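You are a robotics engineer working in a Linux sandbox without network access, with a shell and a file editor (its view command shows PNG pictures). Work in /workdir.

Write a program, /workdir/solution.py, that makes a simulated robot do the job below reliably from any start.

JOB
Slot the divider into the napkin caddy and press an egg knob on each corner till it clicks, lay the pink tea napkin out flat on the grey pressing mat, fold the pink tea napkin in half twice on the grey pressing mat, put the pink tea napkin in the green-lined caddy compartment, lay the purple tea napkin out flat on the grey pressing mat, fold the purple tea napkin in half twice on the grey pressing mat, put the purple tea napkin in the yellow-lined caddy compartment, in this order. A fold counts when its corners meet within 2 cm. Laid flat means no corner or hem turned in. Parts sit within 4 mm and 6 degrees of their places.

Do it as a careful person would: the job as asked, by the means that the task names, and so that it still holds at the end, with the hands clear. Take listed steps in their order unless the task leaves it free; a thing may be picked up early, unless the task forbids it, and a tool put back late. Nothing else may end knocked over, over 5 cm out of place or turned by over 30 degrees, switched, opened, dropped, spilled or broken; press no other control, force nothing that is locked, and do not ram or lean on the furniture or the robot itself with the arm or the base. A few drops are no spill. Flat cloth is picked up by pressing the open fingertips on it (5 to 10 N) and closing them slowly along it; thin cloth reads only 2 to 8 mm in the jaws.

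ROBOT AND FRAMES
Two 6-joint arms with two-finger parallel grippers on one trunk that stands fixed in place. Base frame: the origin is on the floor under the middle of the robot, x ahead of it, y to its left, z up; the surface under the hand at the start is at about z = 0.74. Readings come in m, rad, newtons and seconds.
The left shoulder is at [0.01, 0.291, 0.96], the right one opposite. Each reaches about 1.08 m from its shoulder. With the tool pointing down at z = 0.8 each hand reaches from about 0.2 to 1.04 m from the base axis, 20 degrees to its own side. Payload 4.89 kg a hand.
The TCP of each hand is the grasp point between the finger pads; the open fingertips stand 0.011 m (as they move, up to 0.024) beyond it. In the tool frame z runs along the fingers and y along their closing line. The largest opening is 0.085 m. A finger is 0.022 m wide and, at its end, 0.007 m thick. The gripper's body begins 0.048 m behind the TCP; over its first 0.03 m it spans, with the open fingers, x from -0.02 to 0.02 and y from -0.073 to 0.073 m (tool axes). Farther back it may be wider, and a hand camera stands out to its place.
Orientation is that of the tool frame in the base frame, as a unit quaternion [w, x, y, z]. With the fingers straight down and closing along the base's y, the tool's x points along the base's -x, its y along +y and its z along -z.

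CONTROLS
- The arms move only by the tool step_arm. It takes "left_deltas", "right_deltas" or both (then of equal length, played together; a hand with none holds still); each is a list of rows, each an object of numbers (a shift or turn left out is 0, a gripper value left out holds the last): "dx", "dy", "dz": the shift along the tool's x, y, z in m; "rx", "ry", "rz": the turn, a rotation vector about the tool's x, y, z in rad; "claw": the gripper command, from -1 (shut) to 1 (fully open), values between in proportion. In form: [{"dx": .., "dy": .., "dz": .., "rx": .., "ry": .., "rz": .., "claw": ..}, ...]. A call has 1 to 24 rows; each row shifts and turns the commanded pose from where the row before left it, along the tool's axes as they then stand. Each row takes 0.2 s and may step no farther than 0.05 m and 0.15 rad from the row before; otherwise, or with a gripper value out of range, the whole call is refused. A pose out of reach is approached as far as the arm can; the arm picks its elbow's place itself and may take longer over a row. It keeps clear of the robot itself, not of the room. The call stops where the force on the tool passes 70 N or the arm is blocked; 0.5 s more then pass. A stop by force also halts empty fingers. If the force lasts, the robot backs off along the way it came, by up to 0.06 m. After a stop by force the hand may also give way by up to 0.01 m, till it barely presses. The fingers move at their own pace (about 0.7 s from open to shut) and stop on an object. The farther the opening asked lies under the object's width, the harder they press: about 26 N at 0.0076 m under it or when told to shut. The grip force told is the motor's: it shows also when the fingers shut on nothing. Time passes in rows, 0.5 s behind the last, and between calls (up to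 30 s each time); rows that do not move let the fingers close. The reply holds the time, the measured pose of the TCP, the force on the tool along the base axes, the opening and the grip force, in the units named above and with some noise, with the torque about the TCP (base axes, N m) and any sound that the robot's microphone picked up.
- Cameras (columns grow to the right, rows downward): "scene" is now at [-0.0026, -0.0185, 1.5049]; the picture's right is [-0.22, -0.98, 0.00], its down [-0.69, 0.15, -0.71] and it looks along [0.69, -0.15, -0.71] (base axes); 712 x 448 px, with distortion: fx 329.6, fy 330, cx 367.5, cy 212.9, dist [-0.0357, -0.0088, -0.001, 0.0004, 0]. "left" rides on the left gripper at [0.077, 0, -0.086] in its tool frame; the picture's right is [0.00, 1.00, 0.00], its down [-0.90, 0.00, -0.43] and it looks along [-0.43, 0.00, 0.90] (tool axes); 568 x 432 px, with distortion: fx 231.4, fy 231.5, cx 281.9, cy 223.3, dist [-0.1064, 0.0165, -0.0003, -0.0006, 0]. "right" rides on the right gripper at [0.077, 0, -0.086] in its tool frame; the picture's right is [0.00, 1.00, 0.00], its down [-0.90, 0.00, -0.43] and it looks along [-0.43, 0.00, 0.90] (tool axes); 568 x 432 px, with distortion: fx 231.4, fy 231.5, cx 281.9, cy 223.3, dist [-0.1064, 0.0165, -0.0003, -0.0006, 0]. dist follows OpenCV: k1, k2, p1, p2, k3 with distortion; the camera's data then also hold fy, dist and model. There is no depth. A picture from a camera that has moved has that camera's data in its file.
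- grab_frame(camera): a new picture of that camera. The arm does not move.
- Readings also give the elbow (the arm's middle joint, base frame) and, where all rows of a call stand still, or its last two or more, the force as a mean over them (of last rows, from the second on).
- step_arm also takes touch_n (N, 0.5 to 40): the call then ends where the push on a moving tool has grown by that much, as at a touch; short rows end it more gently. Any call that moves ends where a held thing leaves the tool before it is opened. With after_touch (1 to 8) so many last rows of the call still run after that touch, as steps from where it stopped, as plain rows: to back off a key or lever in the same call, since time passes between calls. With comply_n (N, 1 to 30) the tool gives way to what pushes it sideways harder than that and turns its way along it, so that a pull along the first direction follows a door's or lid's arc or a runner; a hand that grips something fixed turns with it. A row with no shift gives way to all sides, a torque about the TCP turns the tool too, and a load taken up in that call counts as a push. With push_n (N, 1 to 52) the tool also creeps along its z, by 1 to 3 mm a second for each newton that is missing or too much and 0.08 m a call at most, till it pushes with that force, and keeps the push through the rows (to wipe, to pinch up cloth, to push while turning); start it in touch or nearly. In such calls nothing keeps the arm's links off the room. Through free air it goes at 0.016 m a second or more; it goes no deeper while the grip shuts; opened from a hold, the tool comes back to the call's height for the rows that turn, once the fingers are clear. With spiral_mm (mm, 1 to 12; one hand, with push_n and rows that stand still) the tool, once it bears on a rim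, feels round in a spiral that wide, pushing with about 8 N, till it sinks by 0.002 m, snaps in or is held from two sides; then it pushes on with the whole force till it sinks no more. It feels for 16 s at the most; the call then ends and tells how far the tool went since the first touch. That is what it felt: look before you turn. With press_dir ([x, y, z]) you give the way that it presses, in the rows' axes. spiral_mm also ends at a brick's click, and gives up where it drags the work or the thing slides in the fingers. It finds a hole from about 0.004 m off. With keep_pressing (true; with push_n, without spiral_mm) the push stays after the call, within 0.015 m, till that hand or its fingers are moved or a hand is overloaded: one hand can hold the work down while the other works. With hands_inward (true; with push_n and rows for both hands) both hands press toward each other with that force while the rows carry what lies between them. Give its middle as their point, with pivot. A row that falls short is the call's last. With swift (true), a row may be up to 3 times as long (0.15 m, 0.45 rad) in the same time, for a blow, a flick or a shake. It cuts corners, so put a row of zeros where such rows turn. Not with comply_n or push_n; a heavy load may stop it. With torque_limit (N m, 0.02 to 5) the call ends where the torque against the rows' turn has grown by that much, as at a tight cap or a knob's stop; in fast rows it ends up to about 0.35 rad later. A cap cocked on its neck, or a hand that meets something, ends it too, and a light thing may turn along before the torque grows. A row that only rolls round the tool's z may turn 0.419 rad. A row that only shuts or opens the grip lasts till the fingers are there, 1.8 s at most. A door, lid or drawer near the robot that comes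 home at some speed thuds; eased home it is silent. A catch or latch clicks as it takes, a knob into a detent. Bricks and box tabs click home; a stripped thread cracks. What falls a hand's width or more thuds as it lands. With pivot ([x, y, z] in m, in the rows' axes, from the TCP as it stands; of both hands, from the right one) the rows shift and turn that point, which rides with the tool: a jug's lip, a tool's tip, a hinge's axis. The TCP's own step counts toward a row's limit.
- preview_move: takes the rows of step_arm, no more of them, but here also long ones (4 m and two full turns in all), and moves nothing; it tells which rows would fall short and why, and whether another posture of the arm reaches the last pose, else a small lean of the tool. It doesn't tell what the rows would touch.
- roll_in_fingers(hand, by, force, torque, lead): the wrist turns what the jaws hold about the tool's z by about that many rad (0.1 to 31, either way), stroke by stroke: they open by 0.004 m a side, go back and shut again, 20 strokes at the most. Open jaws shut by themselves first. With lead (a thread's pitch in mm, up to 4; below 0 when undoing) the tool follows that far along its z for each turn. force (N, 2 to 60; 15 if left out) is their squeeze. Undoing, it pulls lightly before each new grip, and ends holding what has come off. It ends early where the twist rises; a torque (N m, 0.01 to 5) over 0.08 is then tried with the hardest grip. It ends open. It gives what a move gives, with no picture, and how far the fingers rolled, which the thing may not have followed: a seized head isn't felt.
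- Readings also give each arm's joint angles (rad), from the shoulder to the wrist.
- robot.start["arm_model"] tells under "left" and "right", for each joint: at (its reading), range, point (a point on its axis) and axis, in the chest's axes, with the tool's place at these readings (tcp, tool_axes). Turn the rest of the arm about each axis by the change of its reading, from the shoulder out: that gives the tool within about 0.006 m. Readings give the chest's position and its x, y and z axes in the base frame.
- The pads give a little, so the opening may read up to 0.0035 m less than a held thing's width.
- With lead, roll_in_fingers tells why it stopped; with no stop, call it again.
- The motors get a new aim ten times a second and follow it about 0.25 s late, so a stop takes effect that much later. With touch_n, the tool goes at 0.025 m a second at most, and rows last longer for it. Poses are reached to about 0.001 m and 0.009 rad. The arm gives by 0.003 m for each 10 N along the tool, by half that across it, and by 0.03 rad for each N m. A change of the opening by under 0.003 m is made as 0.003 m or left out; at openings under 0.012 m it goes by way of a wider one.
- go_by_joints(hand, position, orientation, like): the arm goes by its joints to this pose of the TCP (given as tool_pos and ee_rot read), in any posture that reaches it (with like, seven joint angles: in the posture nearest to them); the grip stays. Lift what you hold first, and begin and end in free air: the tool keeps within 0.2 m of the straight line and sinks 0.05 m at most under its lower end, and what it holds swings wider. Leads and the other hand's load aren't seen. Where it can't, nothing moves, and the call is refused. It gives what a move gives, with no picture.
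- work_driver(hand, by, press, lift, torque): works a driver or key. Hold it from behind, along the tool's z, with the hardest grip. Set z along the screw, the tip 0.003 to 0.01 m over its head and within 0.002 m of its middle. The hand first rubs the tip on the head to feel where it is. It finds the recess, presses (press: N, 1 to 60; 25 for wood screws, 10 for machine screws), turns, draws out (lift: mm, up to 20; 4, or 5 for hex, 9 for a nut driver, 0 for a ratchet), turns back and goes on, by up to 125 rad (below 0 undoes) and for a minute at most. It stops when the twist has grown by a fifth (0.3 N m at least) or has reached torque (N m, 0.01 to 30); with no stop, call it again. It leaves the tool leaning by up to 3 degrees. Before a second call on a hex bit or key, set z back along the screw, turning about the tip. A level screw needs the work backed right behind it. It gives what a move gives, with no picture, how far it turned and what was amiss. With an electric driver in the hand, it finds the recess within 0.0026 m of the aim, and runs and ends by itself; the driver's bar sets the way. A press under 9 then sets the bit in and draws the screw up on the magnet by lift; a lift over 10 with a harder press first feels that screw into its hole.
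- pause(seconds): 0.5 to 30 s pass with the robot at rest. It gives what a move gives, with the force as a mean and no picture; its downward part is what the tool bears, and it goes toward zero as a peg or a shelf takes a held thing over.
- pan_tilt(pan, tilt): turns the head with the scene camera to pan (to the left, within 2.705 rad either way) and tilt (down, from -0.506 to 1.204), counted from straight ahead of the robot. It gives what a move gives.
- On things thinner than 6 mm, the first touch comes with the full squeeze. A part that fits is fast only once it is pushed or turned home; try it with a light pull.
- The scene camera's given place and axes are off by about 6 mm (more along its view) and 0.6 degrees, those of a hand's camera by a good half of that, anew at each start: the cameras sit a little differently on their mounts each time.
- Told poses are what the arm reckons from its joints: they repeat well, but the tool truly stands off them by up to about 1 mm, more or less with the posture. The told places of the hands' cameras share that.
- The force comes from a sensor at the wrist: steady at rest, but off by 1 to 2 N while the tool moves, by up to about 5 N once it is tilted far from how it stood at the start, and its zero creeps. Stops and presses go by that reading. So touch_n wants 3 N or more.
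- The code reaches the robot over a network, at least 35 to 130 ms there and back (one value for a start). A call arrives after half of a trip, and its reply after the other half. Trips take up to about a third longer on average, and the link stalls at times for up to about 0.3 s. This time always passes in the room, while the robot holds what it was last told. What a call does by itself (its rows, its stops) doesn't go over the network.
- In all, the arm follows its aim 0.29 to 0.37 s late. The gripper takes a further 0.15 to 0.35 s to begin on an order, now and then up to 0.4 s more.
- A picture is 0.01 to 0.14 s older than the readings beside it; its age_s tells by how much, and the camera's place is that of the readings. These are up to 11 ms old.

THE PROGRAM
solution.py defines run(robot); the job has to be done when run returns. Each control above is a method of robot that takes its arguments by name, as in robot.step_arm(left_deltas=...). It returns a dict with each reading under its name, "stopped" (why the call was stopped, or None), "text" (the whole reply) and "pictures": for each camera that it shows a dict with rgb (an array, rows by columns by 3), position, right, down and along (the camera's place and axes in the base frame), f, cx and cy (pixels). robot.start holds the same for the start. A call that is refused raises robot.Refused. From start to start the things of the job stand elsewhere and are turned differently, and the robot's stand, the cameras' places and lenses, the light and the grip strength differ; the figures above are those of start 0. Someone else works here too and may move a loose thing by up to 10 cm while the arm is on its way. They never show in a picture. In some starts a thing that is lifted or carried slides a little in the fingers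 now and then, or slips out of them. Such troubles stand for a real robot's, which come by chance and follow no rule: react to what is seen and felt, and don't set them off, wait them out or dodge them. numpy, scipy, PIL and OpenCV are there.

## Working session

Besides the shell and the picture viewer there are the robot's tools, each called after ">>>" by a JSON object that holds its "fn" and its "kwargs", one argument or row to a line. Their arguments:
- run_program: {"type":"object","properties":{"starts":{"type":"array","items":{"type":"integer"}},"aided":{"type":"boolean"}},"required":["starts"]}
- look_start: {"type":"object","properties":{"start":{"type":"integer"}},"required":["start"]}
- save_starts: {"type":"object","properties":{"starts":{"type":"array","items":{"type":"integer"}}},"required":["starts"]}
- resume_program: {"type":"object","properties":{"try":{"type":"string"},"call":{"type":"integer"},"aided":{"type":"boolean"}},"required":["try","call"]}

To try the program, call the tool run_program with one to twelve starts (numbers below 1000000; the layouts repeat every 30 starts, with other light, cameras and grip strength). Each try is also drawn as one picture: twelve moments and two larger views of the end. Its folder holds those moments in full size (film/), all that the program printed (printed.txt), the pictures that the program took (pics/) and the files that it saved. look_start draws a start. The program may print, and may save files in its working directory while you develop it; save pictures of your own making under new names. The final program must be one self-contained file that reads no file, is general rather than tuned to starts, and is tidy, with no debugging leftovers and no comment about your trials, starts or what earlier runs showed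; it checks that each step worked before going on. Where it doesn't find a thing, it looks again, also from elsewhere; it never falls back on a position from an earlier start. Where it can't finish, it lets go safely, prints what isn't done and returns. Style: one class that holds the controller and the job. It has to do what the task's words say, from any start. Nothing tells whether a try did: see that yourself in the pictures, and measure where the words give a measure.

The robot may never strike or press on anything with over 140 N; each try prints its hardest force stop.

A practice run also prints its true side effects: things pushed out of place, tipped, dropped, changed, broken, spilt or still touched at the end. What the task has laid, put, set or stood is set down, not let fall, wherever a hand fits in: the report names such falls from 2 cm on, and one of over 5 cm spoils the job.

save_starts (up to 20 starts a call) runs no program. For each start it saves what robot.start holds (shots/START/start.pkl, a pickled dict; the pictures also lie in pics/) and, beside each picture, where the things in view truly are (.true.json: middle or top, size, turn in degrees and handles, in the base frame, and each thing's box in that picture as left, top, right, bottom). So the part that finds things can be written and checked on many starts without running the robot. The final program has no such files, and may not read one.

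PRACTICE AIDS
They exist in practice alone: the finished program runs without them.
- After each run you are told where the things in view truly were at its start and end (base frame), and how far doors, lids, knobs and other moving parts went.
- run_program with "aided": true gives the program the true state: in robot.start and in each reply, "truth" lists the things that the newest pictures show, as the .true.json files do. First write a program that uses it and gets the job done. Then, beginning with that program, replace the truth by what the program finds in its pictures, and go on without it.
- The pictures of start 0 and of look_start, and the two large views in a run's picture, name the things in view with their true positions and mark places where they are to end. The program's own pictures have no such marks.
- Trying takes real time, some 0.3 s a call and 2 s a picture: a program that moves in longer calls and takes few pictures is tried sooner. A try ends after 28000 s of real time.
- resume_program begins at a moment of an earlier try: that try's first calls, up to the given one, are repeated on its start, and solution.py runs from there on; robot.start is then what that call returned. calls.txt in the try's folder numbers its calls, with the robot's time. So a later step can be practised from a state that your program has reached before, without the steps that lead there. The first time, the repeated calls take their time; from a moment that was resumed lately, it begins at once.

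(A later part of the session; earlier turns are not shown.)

```bash
cd /workdir; cat > solution.py <<'EOF'
import numpy as np, time, pickle
from scipy.spatial.transform import Rotation as Rot

def down(yaw=0.0, pitch=0.0):
    return Rot.from_euler('z', yaw) * Rot.from_euler('y', np.pi + pitch)

class C:
    def __init__(s, robot):
        s.r = robot; s.last = robot.start
    def pose(s, h):
        q = s.last[h+'_ee_rot']
        return np.array(s.last[h+'_tool_pos']), Rot.from_quat([q[1],q[2],q[3],q[0]])
    def move(s, h, p, R=None, claw=None, step=0.045, **kw):
        p0, R0 = s.pose(h)
        if R is None: R = R0
        p = np.array(p, float)
        rv = (R0.inv()*R).as_rotvec()
        n = int(max(1, np.ceil(np.linalg.norm(p-p0)/step), np.ceil(np.linalg.norm(rv)/0.14)))
        rows=[]
        for i in range(n):
            Ri = R0*Rot.from_rotvec(rv*i/n)
            d = Ri.inv().apply((p-p0)/n)
            row = dict(dx=d[0],dy=d[1],dz=d[2],rx=rv[0]/n,ry=rv[1]/n,rz=rv[2]/n)
            if claw is not None: row['claw']=claw
            rows.append({k:float(v) for k,v in row.items()})
        for i in range(0,n,24):
            t=time.time()
            s.last = s.r.step_arm(**{h+'_deltas':rows[i:i+24]}, **kw)
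            print('call', time.time()-t, list(s.last['pictures']), s.last['stopped'])
        print('want', p.round(4), 'got', s.last[h+'_tool_pos'], s.last['clock'])
    def grab(s, c):
        t=time.time()
        r = s.r.grab_frame(camera=c)
        print('grab', time.time()-t, list(r.keys()))
        return r

def run(robot):
    c = C(robot)
    T = robot.start['truth']
    print(T)
    if isinstance(T, dict): T = T['things']
    g = lambda n: [t for t in T if t['name']==n]
    cad = np.array(g('napkin caddy')[0]['centre']); yaw = np.radians(g('napkin caddy')[0]['yaw'])
    u = np.array([np.cos(yaw), np.sin(yaw),0]); v=np.array([-u[1],u[0],0])
    if v[0]<0: v=-v; u=-u
    c.move('right', cad+[0,0,0.2], down(0, 0.43)); print(c.last['text'])
    r=c.grab('right'); print(r['text'])
    c.move('right', cad+u*0.09+[0,0,0.06], down()); c.grab('right')
    c.move('right', cad+u*0.09-v*0.19+[0,0,0.06], down()); c.grab('right')
    c.move('right', cad+u*0.09-v*0.19+[0,0,0.2], down())
    k = np.array(sorted(g('egg knob'), key=lambda t:t['centre'][0])[0]['centre'])
    c.move('right', k+[0,0,0.2], down())
    c.move('right', k+[0,0,0.04], down()); c.grab('right')
    c.move('right', k+[0,0,0.0], down()); c.grab('right')
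    c.move('right', k+[0,0,0.0], down(), claw=-1); print(c.last['text'])
    c.move('right', k+[0,0,0.0], down(), claw=-1); print(c.last['text']); c.grab('right')
    c.move('right', k+[0,0,0.25], down())
    c.move('right', [0.6,-0.02,1.0], down(0,0))
    c.move('left', [0.6,0.12,1.0], down(0,0))
    c.grab('left')
    c.move('left', [0.6,0.10,0.95], Rot.from_euler('x',-1.2)*down(np.pi/2,0))
    c.grab('left')
    c.grab('scene')
EOF
```

```text
(no output)
```

>>> {"fn": "run_program", "kwargs": {
  "starts": [2],
  "aided": true
}}

```text
start 2: the program ran to its end; ended at 24 s after 22 calls; force stops 0; side effects: nc knob1 is still touched; picture: runs/004_start2/film.png
truly, at the start (base frame, m): napkin caddy middle [0.704, -0.336, 0.76], turned -97.0 degrees; caddy divider middle [0.677, -0.044, 0.771], turned -86.0 degrees; egg knob middle [0.633, -0.05, 0.76], turned 84.0 degrees; egg knob middle [0.46, 0.0, 0.76], turned 44.0 degrees; egg knob middle [0.568, -0.091, 0.76], turned 28.0 degrees; egg knob middle [0.632, 0.128, 0.76], turned -126.0 degrees; tea napkin middle [0.491, 0.344, 0.76], its own corners [[0.537, 0.441, 0.742], [0.51, 0.34, 0.741], [0.443, 0.229, 0.741], [0.511, 0.358, 0.785]], 20% lying open; grey pressing mat top [0.603, -0.008, 0.745], turned -90.0 degrees; green-lined caddy compartment top [0.609, -0.324, 0.748], turned -97.0 degrees; tea napkin middle [0.789, 0.329, 0.757], its own corners [[0.682, 0.341, 0.752], [0.764, 0.299, 0.741], [0.88, 0.268, 0.741], [0.781, 0.383, 0.741]], 19% lying open; yellow-lined caddy compartment top [0.8, -0.347, 0.748], turned -97.0 degrees
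truly, at the end (base frame, m): napkin caddy middle [0.704, -0.336, 0.76], turned -97.0 degrees; caddy divider middle [0.677, -0.044, 0.771], turned -86.0 degrees; egg knob middle [0.633, -0.05, 0.76], turned 84.0 degrees; egg knob middle [0.599, -0.02, 0.992], turned 42.0 degrees; egg knob middle [0.568, -0.091, 0.76], turned 28.0 degrees; egg knob middle [0.632, 0.128, 0.76], turned -126.0 degrees; tea napkin middle [0.491, 0.344, 0.76], its own corners [[0.537, 0.441, 0.742], [0.51, 0.34, 0.741], [0.443, 0.229, 0.741], [0.511, 0.358, 0.785]], 20% lying open; grey pressing mat top [0.603, -0.008, 0.745], turned -90.0 degrees; green-lined caddy compartment top [0.609, -0.324, 0.748], turned -97.0 degrees; tea napkin middle [0.789, 0.329, 0.757], its own corners [[0.682, 0.341, 0.752], [0.764, 0.299, 0.741], [0.88, 0.268, 0.741], [0.781, 0.383, 0.741]], 19% lying open; yellow-lined caddy compartment top [0.8, -0.347, 0.748], turned -97.0 degrees
58 ['stopped', 'text', 'taken', 'truth', 'pictures']
call 0.9913394451141357 [] None
want [0.46 0.   0.76] got [0.4603, 0.0002, 0.7682] 13.6
clock: 13.6
left_tool_pos: [0.5733, 0.2213, 1.0381]
left_ee_rot: [0.0, 0.0, 1.0, 0.0]
left_ft_force: [0.5, 0.4, -0.9]
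left_moment: [-0.05, 0.07, -0.01]
left_opening: 0.0851
left_gripper_force: 0.0
left_joint angles: [0.122, 0.131, 0.0, 1.702, 1.833, 1.571, 0.124]
left_elbow: [0.1141, 0.406, 1.3812]
right_tool_pos: [0.4603, 0.0002, 0.7682]
right_ee_rot: [0.002, 0.0, 1.0, 0.001]
right_ft_force: [-1.3, -0.5, 21.6]
right_moment: [-0.02, 0.23, 0.01]
right_opening: 0.0267
right_gripper_force: 12.5
right_joint angles: [0.576, 0.559, 0.0, 1.929, 2.491, 1.571, 0.576]
right_elbow: [0.2452, -0.2909, 1.32]
right joints allow a turn about the tool's z of: [2.443, -3.491]
chest position: [-0.0004, -0.0, 0.9599]
chest axes: [[1.0, 0.0, 0.0004], [0.0, 1.0, 0.0], [-0.0004, 0.0, 1.0]]
head pan, tilt: [-0.007, 0.871]
call 1.2669448852539062 [] None
want [0.46 0.   0.76] got [0.4605, 0.0001, 0.7684] 15.1
clock: 15.1
left_tool_pos: [0.573, 0.2215, 1.0382]
left_ee_rot: [0.0, 0.0, 1.0, 0.0]
left_ft_force: [0.1, 0.1, -0.5]
left_moment: [-0.01, 0.02, -0.01]
left_opening: 0.0851
left_gripper_force: 0.0
left_joint angles: [0.122, 0.131, 0.0, 1.702, 1.833, 1.571, 0.124]
left_elbow: [0.1141, 0.406, 1.3812]
right_tool_pos: [0.4605, 0.0001, 0.7684]
right_ee_rot: [0.0, 0.0, 1.0, 0.0]
right_ft_force: [-6.5, -3.9, 41.7]
right_moment: [-0.24, 0.15, -0.02]
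right_opening: 0.0241
right_gripper_force: 38.6
right_joint angles: [0.576, 0.559, 0.0, 1.925, 2.484, 1.571, 0.574]
right_elbow: [0.2452, -0.2909, 1.32]
right joints allow a turn about the tool's z of: [2.443, -3.491]
chest position: [-0.0005, -0.0001, 0.9599]
chest axes: [[1.0, 0.0, 0.0008], [0.0, 1.0, 0.0001], [-0.0008, -0.0001, 1.0]]
head pan, tilt: [-0.007, 0.871]
grab 0.6321721076965332 ['stopped', 'text', 'taken', 'truth', 'pictures']
call 1.727794885635376 [] None
want [0.46 0.   1.01] got [0.4596, -0.0009, 0.9934] 17.1
call 1.652508020401001 [] None
want [ 0.6  -0.02  1.  ] got [0.5995, -0.0198, 1.0001] 18.6
call 1.147904396057129 [] None
want [0.6  0.12 1.  ] got [0.5998, 0.12, 1.0003] 20.1
grab 0.6765897274017334 ['stopped', 'text', 'taken', 'truth', 'pictures']
call 2.6633334159851074 [] None
want [0.6  0.1  0.95] got [0.6005, 0.1, 0.9495] 23.7
grab 1.3647444248199463 ['stopped', 'text', 'taken', 'truth', 'pictures']
grab 0.7758586406707764 ['stopped', 'text', 'taken', 'truth', 'pictures']
```

```bash
cd /workdir; ls runs/004_start2 runs/004_start2/*/; cat runs/004_start2/calls.txt | cut -c1-200; cut -c1-300 runs/004_start2/printed.txt | head -70
```

```text
runs/004_start2:
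calls.txt
film
film.png
pics
printed.txt
solution.py

runs/004_start2/film/:
00_0s.png
01_5s.png
02_5s.png
03_11s.png
04_11s.png
05_17s.png
06_17s.png
07_24s.png
08_24s.png
09_24s.png
10_24s.png
11_24s.png

runs/004_start2/pics/:
000_left.json
000_left.png
000_right.json
000_right.png
000_scene.json
000_scene.png
002_right.json
002_right.png
004_right.json
004_right.png
007_right.json
007_right.png
012_right.json
012_right.png
014_right.json
014_right.png
017_right.json
017_right.png
022_left.json
022_left.png
025_left.json
025_left.png
026_scene.json
026_scene.png
1 1.7 s step_arm
2 1.8 s grab_frame
3 3.5 s step_arm
4 3.5 s grab_frame
5 5.2 s step_arm
6 5.3 s grab_frame
7 6.8 s step_arm
8 9.4 s step_arm
9 10.9 s step_arm
10 11.0 s grab_frame
11 11.9 s step_arm
12 12.0 s grab_frame
13 13.6 s step_arm
14 15.1 s step_arm
15 15.2 s grab_frame
16 17.1 s step_arm
17 18.6 s step_arm
18 20.1 s step_arm
19 20.1 s grab_frame
20 23.7 s step_arm
21 23.7 s grab_frame
22 23.8 s grab_frame
[{'name': 'napkin caddy', 'centre': [0.704, -0.336, 0.76], 'size': [0.196, 0.412, 0.04], 'yaw': -97.0, 'tilt': 0, 'foot_top_z': [0.74, 0.78]}, {'name': 'caddy divider', 'centre': [0.677, -0.044, 0.771], 'size': [0.196, 0.01, 0.052], 'yaw': -86.0, 'tilt': 0, 'foot_top_z': [0.745, 0.797]}, {'name': 'e
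call 0.8541629314422607 [] None
want [ 0.704 -0.336  0.96 ] got [0.7039, -0.336, 0.9596] 1.7
clock: 1.7
left_tool_pos: [0.5738, 0.2214, 1.0379]
left_ee_rot: [0.0, 0.0, 1.0, 0.0]
left_ft_force: [0.5, 0.6, -0.6]
left_moment: [-0.08, 0.07, -0.01]
left_opening: 0.0851
left_gripper_force: 0.0
left_joint angles: [0.122, 0.131, 0.0, 1.702, 1.833, 1.571, 0.124]
left_elbow: [0.1141, 0.406, 1.3812]
right_tool_pos: [0.7039, -0.336, 0.9596]
right_ee_rot: [-0.211, 0.0, 0.977, 0.002]
right_ft_force: [-0.7, 1.0, 0.8]
right_moment: [-0.14, -0.12, 0.01]
right_opening: 0.0851
right_gripper_force: 0.0
right_joint angles: [-0.07, 0.66, 0.0, 1.103, 1.337, 1.595, -0.065]
right_elbow: [0.3199, -0.4311, 1.296]
right joints allow a turn about the tool's z of: [2.967, -2.967]
chest position: [0.0001, -0.0, 0.9599]
chest axes: [[1.0, 0.0001, -0.0001], [-0.0001, 1.0, 0.0], [0.0001, 0.0, 1.0]]
head pan, tilt: [-0.007, 0.871]
grab 0.6797235012054443 ['stopped', 'text', 'taken', 'truth', 'pictures']
taken
call 0.8079195022583008 [] None
want [ 0.693  -0.4253  0.82  ] got [0.6925, -0.426, 0.8216] 3.5
grab 0.5953719615936279 ['stopped', 'text', 'taken', 'truth', 'pictures']
call 0.9680197238922119 [] None
want [ 0.5044 -0.4022  0.82  ] got [0.5045, -0.4022, 0.8189] 5.2
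grab 0.852135419845581 ['stopped', 'text', 'taken', 'truth', 'pictures']
call 0.8625404834747314 [] None
want [ 0.5044 -0.4022  0.96  ] got [0.5052, -0.4023, 0.9602] 6.8
call 1.2360517978668213 [] None
want [0.46 0.   0.96] got [0.4589, 0.0001, 0.9603] 9.4
call 0.7277476787567139 [] None
want [0.46 0.   0.8 ] got [0.4599, 0.0001, 0.7998] 10.9
grab 0.8599724769592285 ['stopped', 'text', 'taken', 'truth', 'pictures']
call 0.4895210266113281 [] None
want [0.46 0.   0.76] got [0.4603, 0.0003, 0.7599] 11.9
grab 0.5412874221801758 ['stopped', 'text', 'taken', 'truth', 'pictures']
call 0.9913394451141357 [] None
want [0.46 0.   0.76] got [0.4603, 0.0002, 0.7682] 13.6
clock: 13.6
left_tool_pos: [0.5733, 0.2213, 1.0381]
left_ee_rot: [0.0, 0.0, 1.0, 0.0]
left_ft_force: [0.5, 0.4, -0.9]
left_moment: [-0.05, 0.07, -0.01]
left_opening: 0.0851
left_gripper_force: 0.0
left_joint angles: [0.122, 0.131, 0.0, 1.702, 1.833, 1.571, 0.124]
left_elbow: [0.1141, 0.406, 1.3812]
right_tool_pos: [0.4603, 0.0002, 0.7682]
right_ee_rot: [0.002, 0.0, 1.0, 0.001]
right_ft_force: [-1.3, -0.5, 21.6]
right_moment: [-0.02, 0.23, 0.01]
right_opening: 0.0267
right_gripper_force: 12.5
right_joint angles: [0.576, 0.559, 0.0, 1.929, 2.491, 1.571, 0.576]
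right_elbow: [0.2452, -0.2909, 1.32]
right joints allow a turn about the tool's z of: [2.443, -3.491]
chest position: [-0.0004, -0.0, 0.9599]
chest axes: [[1.0, 0.0, 0.0004], [0.0, 1.0, 0.0], [-0.0004, 0.0, 1.0]]
head pan, tilt: [-0.007, 0.871]
call 1.2669448852539062 [] None
want [0.46 0.   0.76] got [0.4605, 0.0001, 0.7684] 15.1
clock: 15.1
left_tool_pos: [0.573, 0.2215, 1.0382]
left_ee_rot: [0.0, 0.0, 1.0, 0.0]
```

View /workdir/runs/004_start2/film.png

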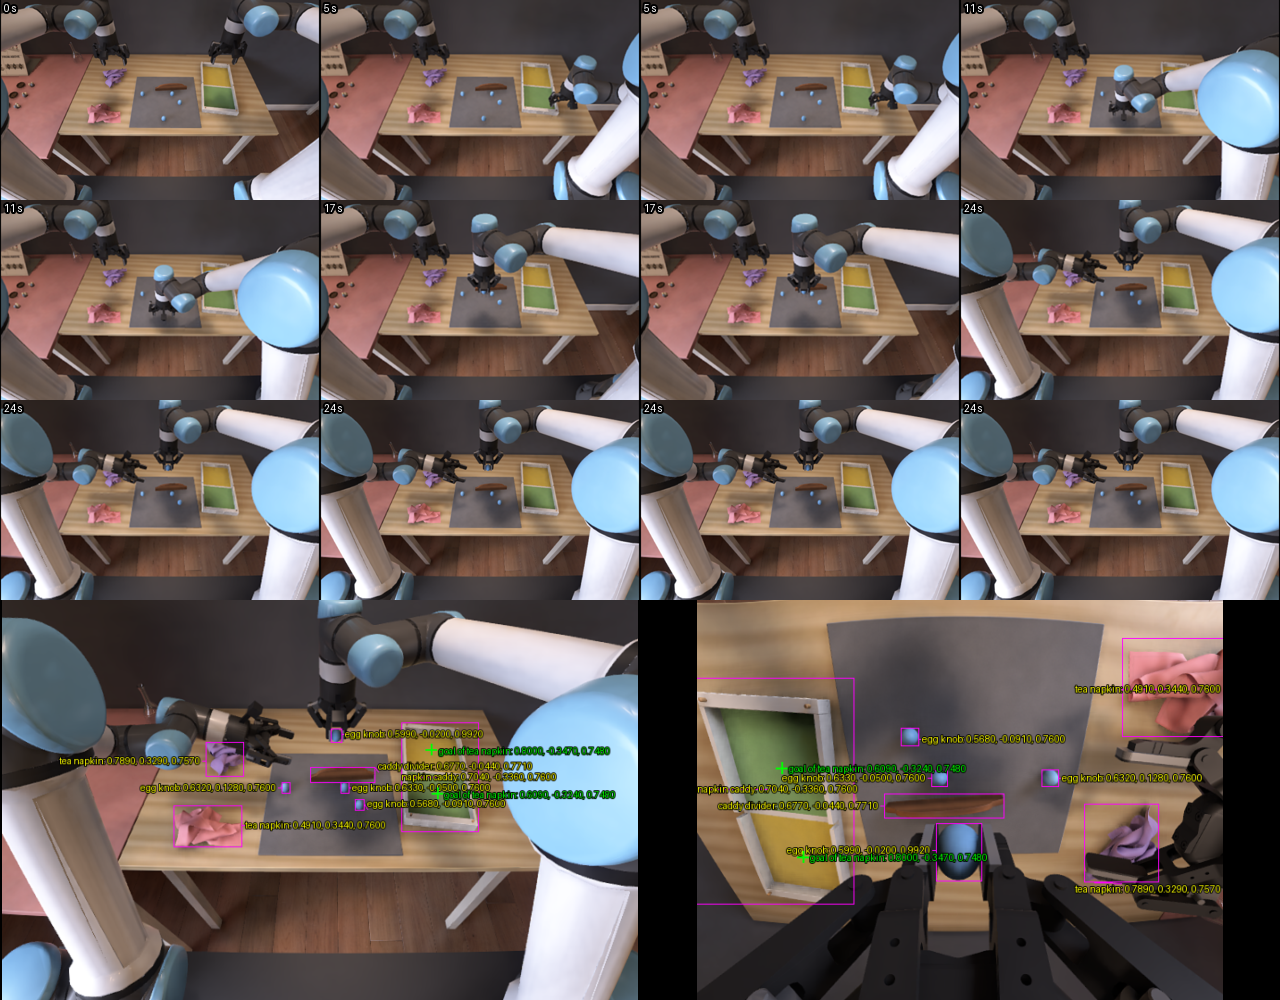

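```bash
cd /workdir; cat > mont.py <<'EOF'
import sys, cv2, numpy as np
# usage: mont.py out cols scale files...
out, cols, sc = sys.argv[1], int(sys.argv[2]), float(sys.argv[3])
ims=[]
for f in sys.argv[4:]:
    crop=None
    if ':' in f:
        f,c=f.split(':'); crop=[int(x) for x in c.split(',')]
    im=cv2.imread(f)
    if crop: im=im[crop[1]:crop[3],crop[0]:crop[2]]
    im=cv2.resize(im,None,fx=sc,fy=sc,interpolation=cv2.INTER_CUBIC if sc>1 else cv2.INTER_AREA)
    cv2.putText(im,f.split('/')[-1][:-4],(4,14),0,0.5,(0,255,255),1)
    ims.append(im)
H=max(i.shape[0] for i in ims); W=max(i.shape[1] for i in ims)
rows=(len(ims)+cols-1)//cols
M=np.zeros((H*rows,W*cols,3),np.uint8)
for k,i in enumerate(ims):
    M[k//cols*H:k//cols*H+i.shape[0],k%cols*W:k%cols*W+i.shape[1]]=i
cv2.imwrite(out,M)
EOF
cd runs/004_start2/pics; python3 /workdir/mont.py /workdir/tmp/a.png 2 1.3 002_right.png 004_right.png 007_right.png 012_right.png 017_right.png 025_left.png
```

```text
(no output)
```

View /workdir/tmp/a.png

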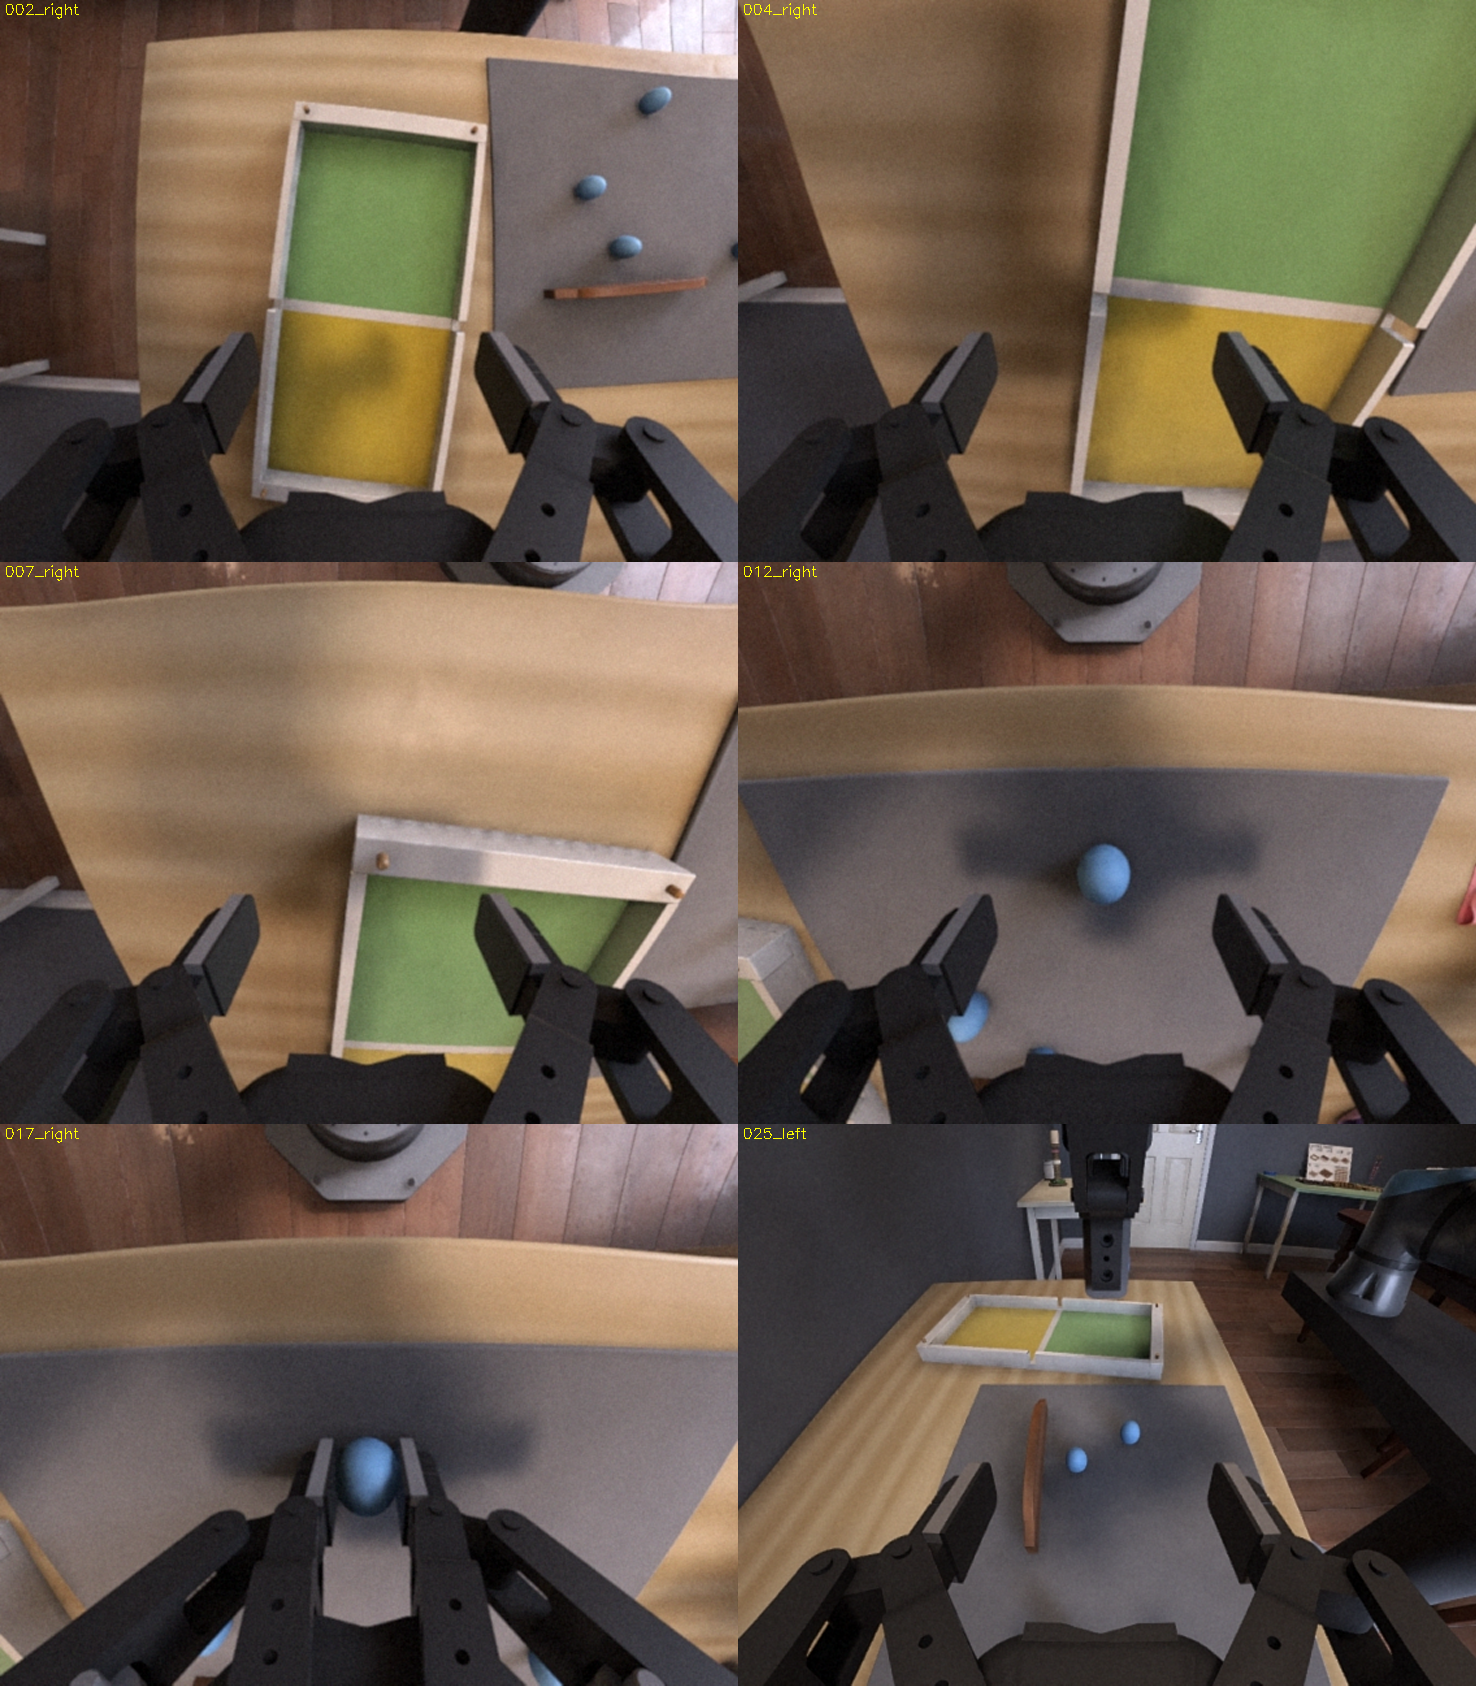

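```bash
cd /workdir/runs/004_start2/pics; python3 /workdir/mont.py /workdir/tmp/a.png 3 4 004_right.png:230,180,350,290 004_right.png:448,200,568,310 007_right.png:240,175,360,285 007_right.png:448,195,568,305 025_left.png:170,205,290,335 026_scene.png:320,150,440,260
```

```text
(no output)
```

View /workdir/tmp/a.png

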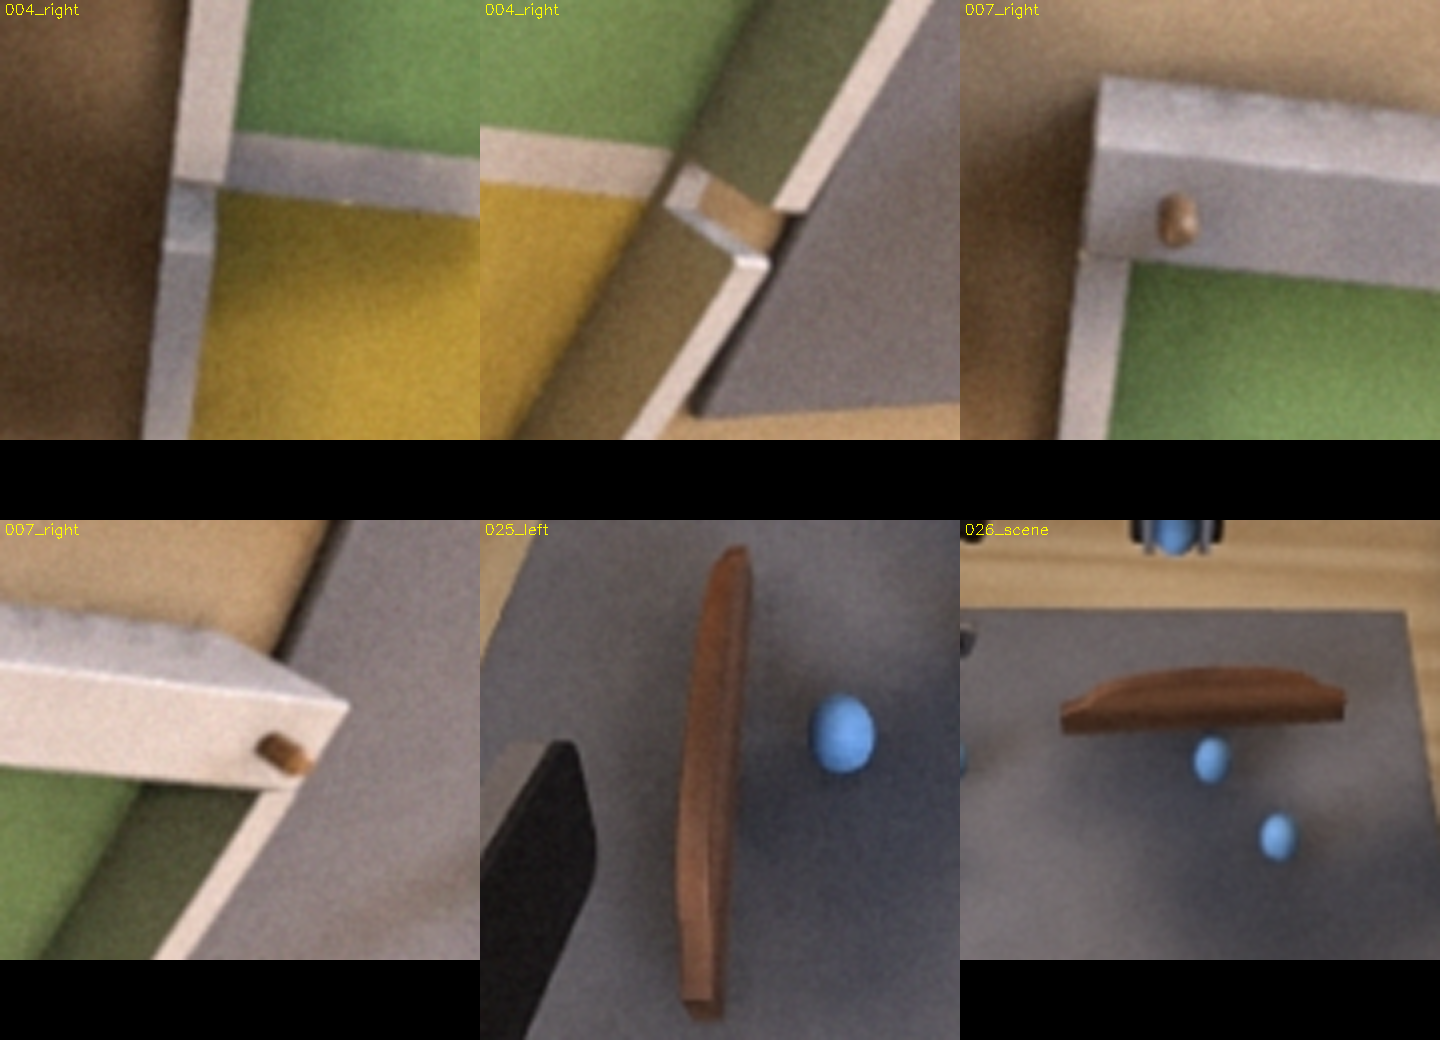

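```bash
cd /workdir; cat > devlib.py <<'EOF'
import numpy as np, time, pickle, cv2
from scipy.spatial.transform import Rotation as Rot
np.set_printoptions(precision=4, suppress=True, linewidth=160)
UP=np.array([0,0,1.0])
def down(yaw=0.0, lean=0.0):
    """lean>0: fingers point away from the camera side (outward for yaw 0)"""
    return Rot.from_euler('z', yaw) * Rot.from_euler('y', np.pi - lean)

class C:
    def __init__(s, robot):
        s.r = robot; s.last = robot.start; s.cmd={}; s.truth=robot.start.get('truth')
        s.t0=time.time()
        if 'left_tool_pos' not in s.last: s.last=robot.pause(seconds=0.5)
        for h in ('left','right'): s.sync(h)
    def pose(s, h):
        q = s.last[h+'_ee_rot']
        return np.array(s.last[h+'_tool_pos']), Rot.from_quat([q[1],q[2],q[3],q[0]])
    def sync(s,h):
        p,R=s.pose(h); f=np.array(s.last[h+'_ft_force'])
        if np.linalg.norm(f)>3: p=p-f*0.0003
        s.cmd[h]=(p,R)
    def info(s,tag=''):
        L=s.last
        extra=[l for l in L['text'].split('\n') if not l.startswith(('left_','right_','chest','head','clock','left joints','right joints'))]
        print(tag,'t=%.1f/%.0f'%(L['clock'],time.time()-s.t0),*[ '%s p%s f%s o%.4f g%.0f'%(h[0],L[h+'_tool_pos'],L[h+'_ft_force'],L[h+'_opening'],L[h+'_gripper_force']) for h in s.used], L['stopped'] or '', extra or '')
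    def path(s, paths, tag='', **kw):
        """paths: hand -> list of (p,R,claw)"""
        rows={}
        for h,pts in paths.items():
            p0,R0=s.cmd[h]; rows[h]=[]
            for p,R,claw in pts:
                d=R0.inv().apply(p-p0); rv=(R0.inv()*R).as_rotvec()
                row=dict(zip(('dx','dy','dz','rx','ry','rz'),map(float,[*d,*rv])))
                if claw is not None: row['claw']=float(claw)
                rows[h].append(row); p0,R0=p,R
            s.cmd[h]=(p0,R0)
        n=len(next(iter(rows.values()))); s.used=list(paths)
        for i in range(0,n,24):
            s.last=s.r.step_arm(**{h+'_deltas':r[i:i+24] for h,r in rows.items()},**kw)
            if s.last['stopped']: break
        if s.last['stopped'] or 'push_n' in kw or 'comply_n' in kw:
            for h in paths: s.sync(h)
        s.info(tag)
        return s.last
    def go(s, tag='', step=0.048, turn=0.145, n=1, hold=0, kw={}, **goals):
        """goals: hand=(p,R,claw) or list of them"""
        goals={h:(g if isinstance(g,list) else [g]) for h,g in goals.items()}
        cur={h:s.cmd[h] for h in goals}; paths={h:[] for h in goals}
        for k in range(len(next(iter(goals.values())))):
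            seg={}; m=n
            for h,g in goals.items():
                p,R,claw=(tuple(g[k])+(None,None))[:3]
                p=cur[h][0] if p is None else np.array(p,float); R=cur[h][1] if R is None else R
                rv=(cur[h][1].inv()*R).as_rotvec()
                m=max(m,int(np.ceil(np.linalg.norm(p-cur[h][0])/step-1e-9)),int(np.ceil(np.linalg.norm(rv)/turn)))
                seg[h]=(p,R,claw,rv)
            for h,(p,R,claw,rv) in seg.items():
                for i in range(1,m+1):
                    paths[h].append((cur[h][0]+(p-cur[h][0])*i/m, cur[h][1]*Rot.from_rotvec(rv*i/m), claw))
                cur[h]=(p,R)
        for h in paths: paths[h]+=[paths[h][-1]]*hold
        return s.path(paths,tag,**kw)
    def mv(s,h,p=None,R=None,claw=None,tag='',step=0.048,n=1,hold=0,**kw):
        return s.go(tag,step=step,n=n,hold=hold,kw=kw,**{h:(p,R,claw)})
    def grab(s, c):
        r = s.r.grab_frame(camera=c); s.truth=r.get('truth'); return r['pictures'][c]
    def things(s,n): return [t for t in s.truth if t['name']==n]
def claw(w): return float(np.clip(w/0.085*2-1,-1,1))
def wrap(a,per=2*np.pi): return (a+per/2)%per-per/2
EOF
cat > e1.py <<'EOF'
def run(robot):
    c=C(robot); g=c.things
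    cad=np.array(g('napkin caddy')[0]['centre']); yaw=np.radians(g('napkin caddy')[0]['yaw'])
    u=np.array([np.cos(yaw),np.sin(yaw),0]); v=np.array([-u[1],u[0],0])
    d=g('caddy divider')[0]; dp=np.array(d['centre']); dy=np.radians(d['yaw'])
    eggs=[np.array(t['centre']) for t in g('egg knob')]
    c.mv('left',[0.45,0.45,1.05],down())
    R=down(dy)   # -90: camera on the left
    c.mv('right',[*dp[:2],0.86],R,claw(0.04)); c.grab('right')
    c.mv('right',[*dp[:2],0.795])
    c.mv('right',claw=-1,tag='grip')
    c.mv('right',[*dp[:2],0.87])
    y2=dy+wrap(yaw-dy,np.pi)
    c.mv('right',[*cad[:2],0.87],down(y2))
    c.mv('right',[*cad[:2],0.84]); c.grab('right'); c.grab('scene')
    c.mv('right',[*cad[:2],0.78],touch_n=5,tag='touch')
    c.mv('right',n=5,push_n=25,tag='push')
    c.mv('right',claw=claw(0.04))
    c.mv('right',[*cad[:2],0.90]); c.grab('right'); print(g('caddy divider'),g('napkin caddy'))
    for e,(a,b),off in zip(eggs,[(1,1),(1,-1),(-1,1),(-1,-1)],[0,0,0.002,0.004]):
        peg=cad+u*a*0.088+v*b*0.196+[off,0,0]
        c.mv('right',[*e[:2],0.87],down(),claw(0.05))
        c.mv('right',[*e[:2],0.772])
        c.mv('right',claw=-1,tag='grip')
        c.mv('right',[*e[:2],0.87])
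        c.mv('right',[*peg[:2],0.87])
        c.mv('right',[*peg[:2],0.83]); c.grab('right')
        c.mv('right',[*peg[:2],0.79],touch_n=4,tag='touch')
        if off: c.mv('right',n=3,push_n=28,spiral_mm=5,tag='spiral')
        else: c.mv('right',n=5,push_n=28,tag='push')
        c.mv('right',claw=claw(0.05))
        c.mv('right',[*peg[:2],0.87]); c.grab('right'); print(peg,g('egg knob'))
    c.mv('right',[0.45,-0.45,1.05],down())
EOF
cat devlib.py e1.py > solution.py
```

```text
(no output)
```

>>> {"fn": "run_program", "kwargs": {
  "starts": [2],
  "aided": true
}}

```text
start 2: the program ran to its end; ended at 115 s after 64 calls; force stops 0; side effects: none; picture: runs/005_start2/film.png
truly, at the start (base frame, m): napkin caddy middle [0.704, -0.336, 0.76], turned -97.0 degrees; caddy divider middle [0.677, -0.044, 0.771], turned -86.0 degrees; egg knob middle [0.633, -0.05, 0.76], turned 84.0 degrees; egg knob middle [0.46, 0.0, 0.76], turned 44.0 degrees; egg knob middle [0.568, -0.091, 0.76], turned 28.0 degrees; egg knob middle [0.632, 0.128, 0.76], turned -126.0 degrees; tea napkin middle [0.491, 0.344, 0.76], its own corners [[0.537, 0.441, 0.742], [0.51, 0.34, 0.741], [0.443, 0.229, 0.741], [0.511, 0.358, 0.785]], 20% lying open; grey pressing mat top [0.603, -0.008, 0.745], turned -90.0 degrees; green-lined caddy compartment top [0.609, -0.324, 0.748], turned -97.0 degrees; tea napkin middle [0.789, 0.329, 0.757], its own corners [[0.682, 0.341, 0.752], [0.764, 0.299, 0.741], [0.88, 0.268, 0.741], [0.781, 0.383, 0.741]], 19% lying open; yellow-lined caddy compartment top [0.8, -0.347, 0.748], turned -97.0 degrees
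truly, at the end (base frame, m): napkin caddy middle [0.7, -0.335, 0.76], turned -97.0 degrees; caddy divider middle [0.701, -0.335, 0.778], turned -97.0 degrees; egg knob middle [0.926, -0.445, 0.751], turned 24.0 degrees; egg knob middle [0.458, -0.456, 0.751], turned -69.0 degrees; egg knob middle [0.905, -0.276, 0.789], turned 29.0 degrees; egg knob middle [0.543, -0.222, 0.783], turned -84.0 degrees; tea napkin middle [0.491, 0.344, 0.76], its own corners [[0.537, 0.441, 0.742], [0.51, 0.34, 0.741], [0.443, 0.229, 0.741], [0.511, 0.358, 0.785]], 20% lying open; grey pressing mat top [0.603, -0.008, 0.745], turned -90.0 degrees; green-lined caddy compartment top [0.605, -0.323, 0.748], turned -97.0 degrees; tea napkin middle [0.789, 0.329, 0.757], its own corners [[0.682, 0.341, 0.752], [0.764, 0.299, 0.741], [0.88, 0.268, 0.741], [0.781, 0.383, 0.741]], 19% lying open; yellow-lined caddy compartment top [0.795, -0.347, 0.748], turned -97.0 degrees
 0.768]}, {'name': 'egg knob', 'centre': [0.458, -0.456, 0.751], 'size': [0.025, 0.024, 0.031], 'yaw': -69.0, 'tilt': 96, 'foot_top_z': [0.734, 0.768]}, {'name': 'egg knob', 'centre': [0.912, -0.275, 0.791], 'size': [0.025, 0.024, 0.031], 'yaw': 38.0, 'tilt': 21, 'foot_top_z': [0.771, 0.811]}, {'name': 'egg knob', 'centre': [0.632, 0.128, 0.76], 'size': [0.025, 0.024, 0.031], 'yaw': -126.0, 'tilt': 0, 'foot_top_z': [0.745, 0.776]}]
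 t=92.5/106 r p[0.6321, 0.1283, 0.8717] f[-0.7, 0.3, 0.5] o0.0505 g0  
 t=93.9/107 r p[0.6322, 0.1278, 0.7736] f[0.7, 0.0, 0.7] o0.0505 g0  
grip t=96.0/108 r p[0.6322, 0.1276, 0.7735] f[0.4, 0.0, 1.2] o0.0248 g39  
 t=97.3/110 r p[0.6325, 0.1278, 0.8719] f[-0.2, -0.3, 0.0] o0.0248 g39  
 t=99.7/112 r p[0.5243, -0.2251, 0.8715] f[-0.1, -0.2, 0.1] o0.0248 g39  
 t=100.6/113 r p[0.524, -0.2249, 0.8314] f[-0.2, -0.5, 0.4] o0.0248 g38  
touch t=102.6/115 r p[0.5243, -0.225, 0.8075] f[-0.4, -0.3, 0.6] o0.0248 g38 stopped in row 1 (right hand): the force on the tool changed by as much as was asked; the commanded pose now lies on the row's line, as far along as the tool got ["stopped in row 1 (right hand): the force on the tool changed by as much as was asked; the commanded pose now lies on the row's line, as far along as the tool got"]
spiral t=110.0/123 r p[0.529, -0.2232, 0.7955] f[-0.5, -0.5, 2.1] o0.0248 g39 stopped in row 3 (right hand): it sank and bears again, or is held from two sides; the commanded pose is now the measured one ['the right tool went since the first touch: [0.005, 0.0019, -0.0121]', 'stopped in row 3 (right hand): it sank and bears again, or is held from two sides; the commanded pose is now the measured one']
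 t=111.5/124 r p[0.529, -0.2232, 0.7956] f[-1.2, -0.5, 0.2] o0.0505 g0  
 t=112.6/125 r p[0.5243, -0.2251, 0.8697] f[-0.3, -0.9, 0.5] o0.0505 g0  
[ 0.5242 -0.2248  0.76  ] [{'name': 'egg knob', 'centre': [0.926, -0.445, 0.751], 'size': [0.025, 0.024, 0.031], 'yaw': 24.0, 'tilt': 96, 'foot_top_z': [0.734, 0.768]}, {'name': 'egg knob', 'centre': [0.458, -0.456, 0.751], 'size': [0.025, 0.024, 0.031], 'yaw': -69.0, 'tilt': 96, 'foot_top_z': [0.734, 0.768]}, {'name': 'egg knob', 'centre': [0.905, -0.276, 0.789], 'size': [0.025, 0.024, 0.031], 'yaw': 29.0, 'tilt': 0, 'foot_top_z': [0.773, 0.804]}, {'name': 'egg knob', 'centre': [0.543, -0.222, 0.783], 'size': [0.025, 0.024, 0.031], 'yaw': -84.0, 'tilt': 96, 'foot_top_z': [0.765, 0.802]}]
 t=114.8/127 r p[0.4499, -0.4498, 1.0492] f[-0.3, -0.1, 0.4] o0.0505 g0
```

```bash
cd /workdir; cut -c1-260 runs/005_start2/printed.txt | head -52; cd runs/005_start2/pics; ls *.png; python3 /workdir/mont.py /workdir/tmp/a.png 3 1.6 $(ls *_right.png | tail -n +2 | sed 's/$/:134,130,434,360/')
```

```text
 t=1.9/2 l p[0.4496, 0.4497, 1.0502] f[0.3, -0.3, -1.6] o0.0851 g0  
 t=4.8/4 r p[0.677, -0.0442, 0.8596] f[-0.1, 0.1, -0.1] o0.0396 g0  
 t=6.0/6 r p[0.6769, -0.0441, 0.7949] f[-1.0, 0.2, 0.0] o0.0396 g0  
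grip t=7.5/8 r p[0.677, -0.0442, 0.7945] f[-0.8, 0.3, 0.3] o0.0099 g39  
 t=8.6/10 r p[0.6775, -0.0441, 0.8697] f[0.0, 0.0, -0.6] o0.0099 g38  
 t=11.7/14 r p[0.704, -0.3351, 0.8694] f[-0.2, 0.2, -0.6] o0.0099 g39  
 t=13.5/16 r p[0.7038, -0.3361, 0.8396] f[-0.6, 0.1, 0.0] o0.0099 g39  
touch t=16.2/21 r p[0.7045, -0.336, 0.8018] f[-0.7, -0.4, 1.6] o0.0099 g38 stopped in row 2 (right hand): the force on the tool changed by as much as was asked; the commanded pose now lies on the row's line, as far along as the tool got ["stopped in row 2 (rig
push t=17.9/23 r p[0.7047, -0.336, 0.8017] f[-7.0, -0.7, 25.4] o0.0099 g39  
 t=19.6/25 r p[0.7053, -0.3362, 0.801] f[-0.1, -0.2, 0.9] o0.0399 g0  
 t=21.1/27 r p[0.7016, -0.3359, 0.8966] f[-0.4, 0.1, -0.2] o0.0399 g0  
[{'name': 'caddy divider', 'centre': [0.705, -0.336, 0.778], 'size': [0.196, 0.01, 0.052], 'yaw': -97.0, 'tilt': 0, 'foot_top_z': [0.752, 0.804]}] [{'name': 'napkin caddy', 'centre': [0.704, -0.336, 0.76], 'size': [0.196, 0.412, 0.04], 'yaw': -97.0, 'tilt': 0,
 t=24.2/30 r p[0.6296, -0.0506, 0.8668] f[-0.1, -0.4, -0.2] o0.0502 g0  
 t=25.6/31 r p[0.6295, -0.0504, 0.7689] f[-0.3, 0.2, 0.1] o0.0502 g0  
grip t=27.3/33 r p[0.6295, -0.0503, 0.7685] f[-0.3, -0.4, 0.4] o0.0244 g38  
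 t=28.6/35 r p[0.6294, -0.0504, 0.8667] f[-0.1, -0.4, 0.5] o0.0244 g39  
 t=31.3/39 r p[0.8854, -0.4473, 0.8658] f[-0.4, 0.1, -0.1] o0.0244 g39  
 t=32.2/40 r p[0.8857, -0.4465, 0.8256] f[-1.0, 0.0, 0.9] o0.0244 g39  
touch t=34.3/44 r p[0.8863, -0.4469, 0.8017] f[-0.5, 0.5, 1.2] o0.0244 g39 stopped in row 1 (right hand): the force on the tool changed by as much as was asked; the commanded pose now lies on the row's line, as far along as the tool got ["stopped in row 1 (rig
push t=36.0/47 r p[0.8878, -0.4466, 0.7951] f[1.8, -0.1, 21.1] o0.0238 g38  
 t=38.3/51 r p[0.8878, -0.4467, 0.7952] f[0.2, -0.7, -0.2] o0.0505 g0  
 t=39.4/52 r p[0.8868, -0.4469, 0.8643] f[0.1, 0.3, 0.2] o0.0505 g0  
[ 0.8878 -0.4472  0.76  ] [{'name': 'egg knob', 'centre': [0.926, -0.445, 0.751], 'size': [0.025, 0.024, 0.031], 'yaw': 24.0, 'tilt': 96, 'foot_top_z': [0.734, 0.768]}, {'name': 'egg knob', 'centre': [0.46, 0.0, 0.76], 'size': [0.025, 0.024, 0.031], 'yaw': 44.
 t=42.8/56 r p[0.4585, -0.0002, 0.865] f[-0.5, -0.3, 0.6] o0.0505 g0  
 t=44.1/57 r p[0.4572, -0.0012, 0.7668] f[0.1, -0.2, 0.5] o0.0505 g0  
grip t=46.1/59 r p[0.4575, 0.0001, 0.7687] f[-2.0, 2.9, 4.7] o0.0241 g39  
 t=47.5/61 r p[0.4581, -0.0004, 0.8647] f[-0.1, -0.4, 0.4] o0.0241 g39  
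 t=50.0/64 r p[0.497, -0.3997, 0.8674] f[-0.3, -0.4, -0.3] o0.0241 g38  
 t=51.1/66 r p[0.4964, -0.4, 0.8276] f[-0.4, 0.1, 1.1] o0.0241 g39  
touch t=53.2/68 r p[0.4969, -0.4002, 0.8016] f[-0.4, -0.5, 1.0] o0.0241 g39 stopped in row 1 (right hand): the force on the tool changed by as much as was asked; the commanded pose now lies on the row's line, as far along as the tool got ["stopped in row 1 (ri
push t=54.9/70 r p[0.4985, -0.4016, 0.7957] f[-1.1, -2.4, 19.6] o0.0238 g39  
 t=56.8/72 r p[0.4985, -0.4017, 0.7959] f[-0.5, -0.1, 0.8] o0.0505 g0  
 t=57.9/73 r p[0.4964, -0.3985, 0.868] f[0.3, -0.2, 0.0] o0.0505 g0  
[ 0.4987 -0.3995  0.76  ] [{'name': 'egg knob', 'centre': [0.926, -0.445, 0.751], 'size': [0.025, 0.024, 0.031], 'yaw': 24.0, 'tilt': 96, 'foot_top_z': [0.734, 0.768]}, {'name': 'egg knob', 'centre': [0.456, -0.456, 0.751], 'size': [0.025, 0.024, 0.031], 'yaw'
 t=60.1/75 r p[0.5655, -0.0896, 0.8685] f[-0.4, -0.5, -0.2] o0.0505 g0  
 t=61.4/76 r p[0.5657, -0.0896, 0.7702] f[-0.2, -0.6, 0.7] o0.0505 g0  
grip t=63.6/77 r p[0.5656, -0.09, 0.7702] f[-0.2, -0.5, 0.9] o0.0241 g38  
 t=64.9/78 r p[0.5658, -0.09, 0.8685] f[0.1, -0.4, 0.3] o0.0241 g39  
 t=67.4/80 r p[0.9086, -0.2721, 0.8653] f[-0.1, -0.1, 0.0] o0.0241 g39  
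 t=68.3/81 r p[0.9093, -0.2719, 0.8257] f[-0.6, -0.3, 0.2] o0.0241 g39  
touch t=70.3/84 r p[0.9093, -0.2719, 0.8036] f[0.1, 0.2, 1.7] o0.0241 g39 stopped in row 1 (right hand): the force on the tool changed by as much as was asked; the commanded pose now lies on the row's line, as far along as the tool got ["stopped in row 1 (righ
spiral t=86.5/102 r p[0.9077, -0.2764, 0.7954] f[-0.3, -0.5, 4.4] o0.0238 g39 stopped in row 3 (right hand): it sank and bears again, or is held from two sides; the commanded pose is now the measured one ['the right tool went since the first touch: [-0.0018, -
 t=88.5/103 r p[0.9076, -0.2764, 0.7955] f[-0.2, -0.5, 0.0] o0.0505 g0  
 t=89.6/104 r p[0.9118, -0.2726, 0.8708] f[-0.9, -0.5, 0.1] o0.0505 g0  
[ 0.9113 -0.2725  0.76  ] [{'name': 'egg knob', 'centre': [0.926, -0.445, 0.751], 'size': [0.025, 0.024, 0.031], 'yaw': 24.0, 'tilt': 96, 'foot_top_z': [0.734, 0.768]}, {'name': 'egg knob', 'centre': [0.458, -0.456, 0.751], 'size': [0.025, 0.024, 0.031], 'yaw'
 t=92.5/106 r p[0.6321, 0.1283, 0.8717] f[-0.7, 0.3, 0.5] o0.0505 g0  
 t=93.9/107 r p[0.6322, 0.1278, 0.7736] f[0.7, 0.0, 0.7] o0.0505 g0  
grip t=96.0/108 r p[0.6322, 0.1276, 0.7735] f[0.4, 0.0, 1.2] o0.0248 g39  
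 t=97.3/110 r p[0.6325, 0.1278, 0.8719] f[-0.2, -0.3, 0.0] o0.0248 g39  
 t=99.7/112 r p[0.5243, -0.2251, 0.8715] f[-0.1, -0.2, 0.1] o0.0248 g39  
 t=100.6/113 r p[0.524, -0.2249, 0.8314] f[-0.2, -0.5, 0.4] o0.0248 g38  
touch t=102.6/115 r p[0.5243, -0.225, 0.8075] f[-0.4, -0.3, 0.6] o0.0248 g38 stopped in row 1 (right hand): the force on the tool changed by as much as was asked; the commanded pose now lies on the row's line, as far along as the tool got ["stopped in row 1 (r
000_left.png
000_right.png
000_scene.png
003_right.png
011_right.png
012_scene.png
018_right.png
027_right.png
033_right.png
042_right.png
048_right.png
056_right.png
063_right.png
072_right.png
078_right.png
```

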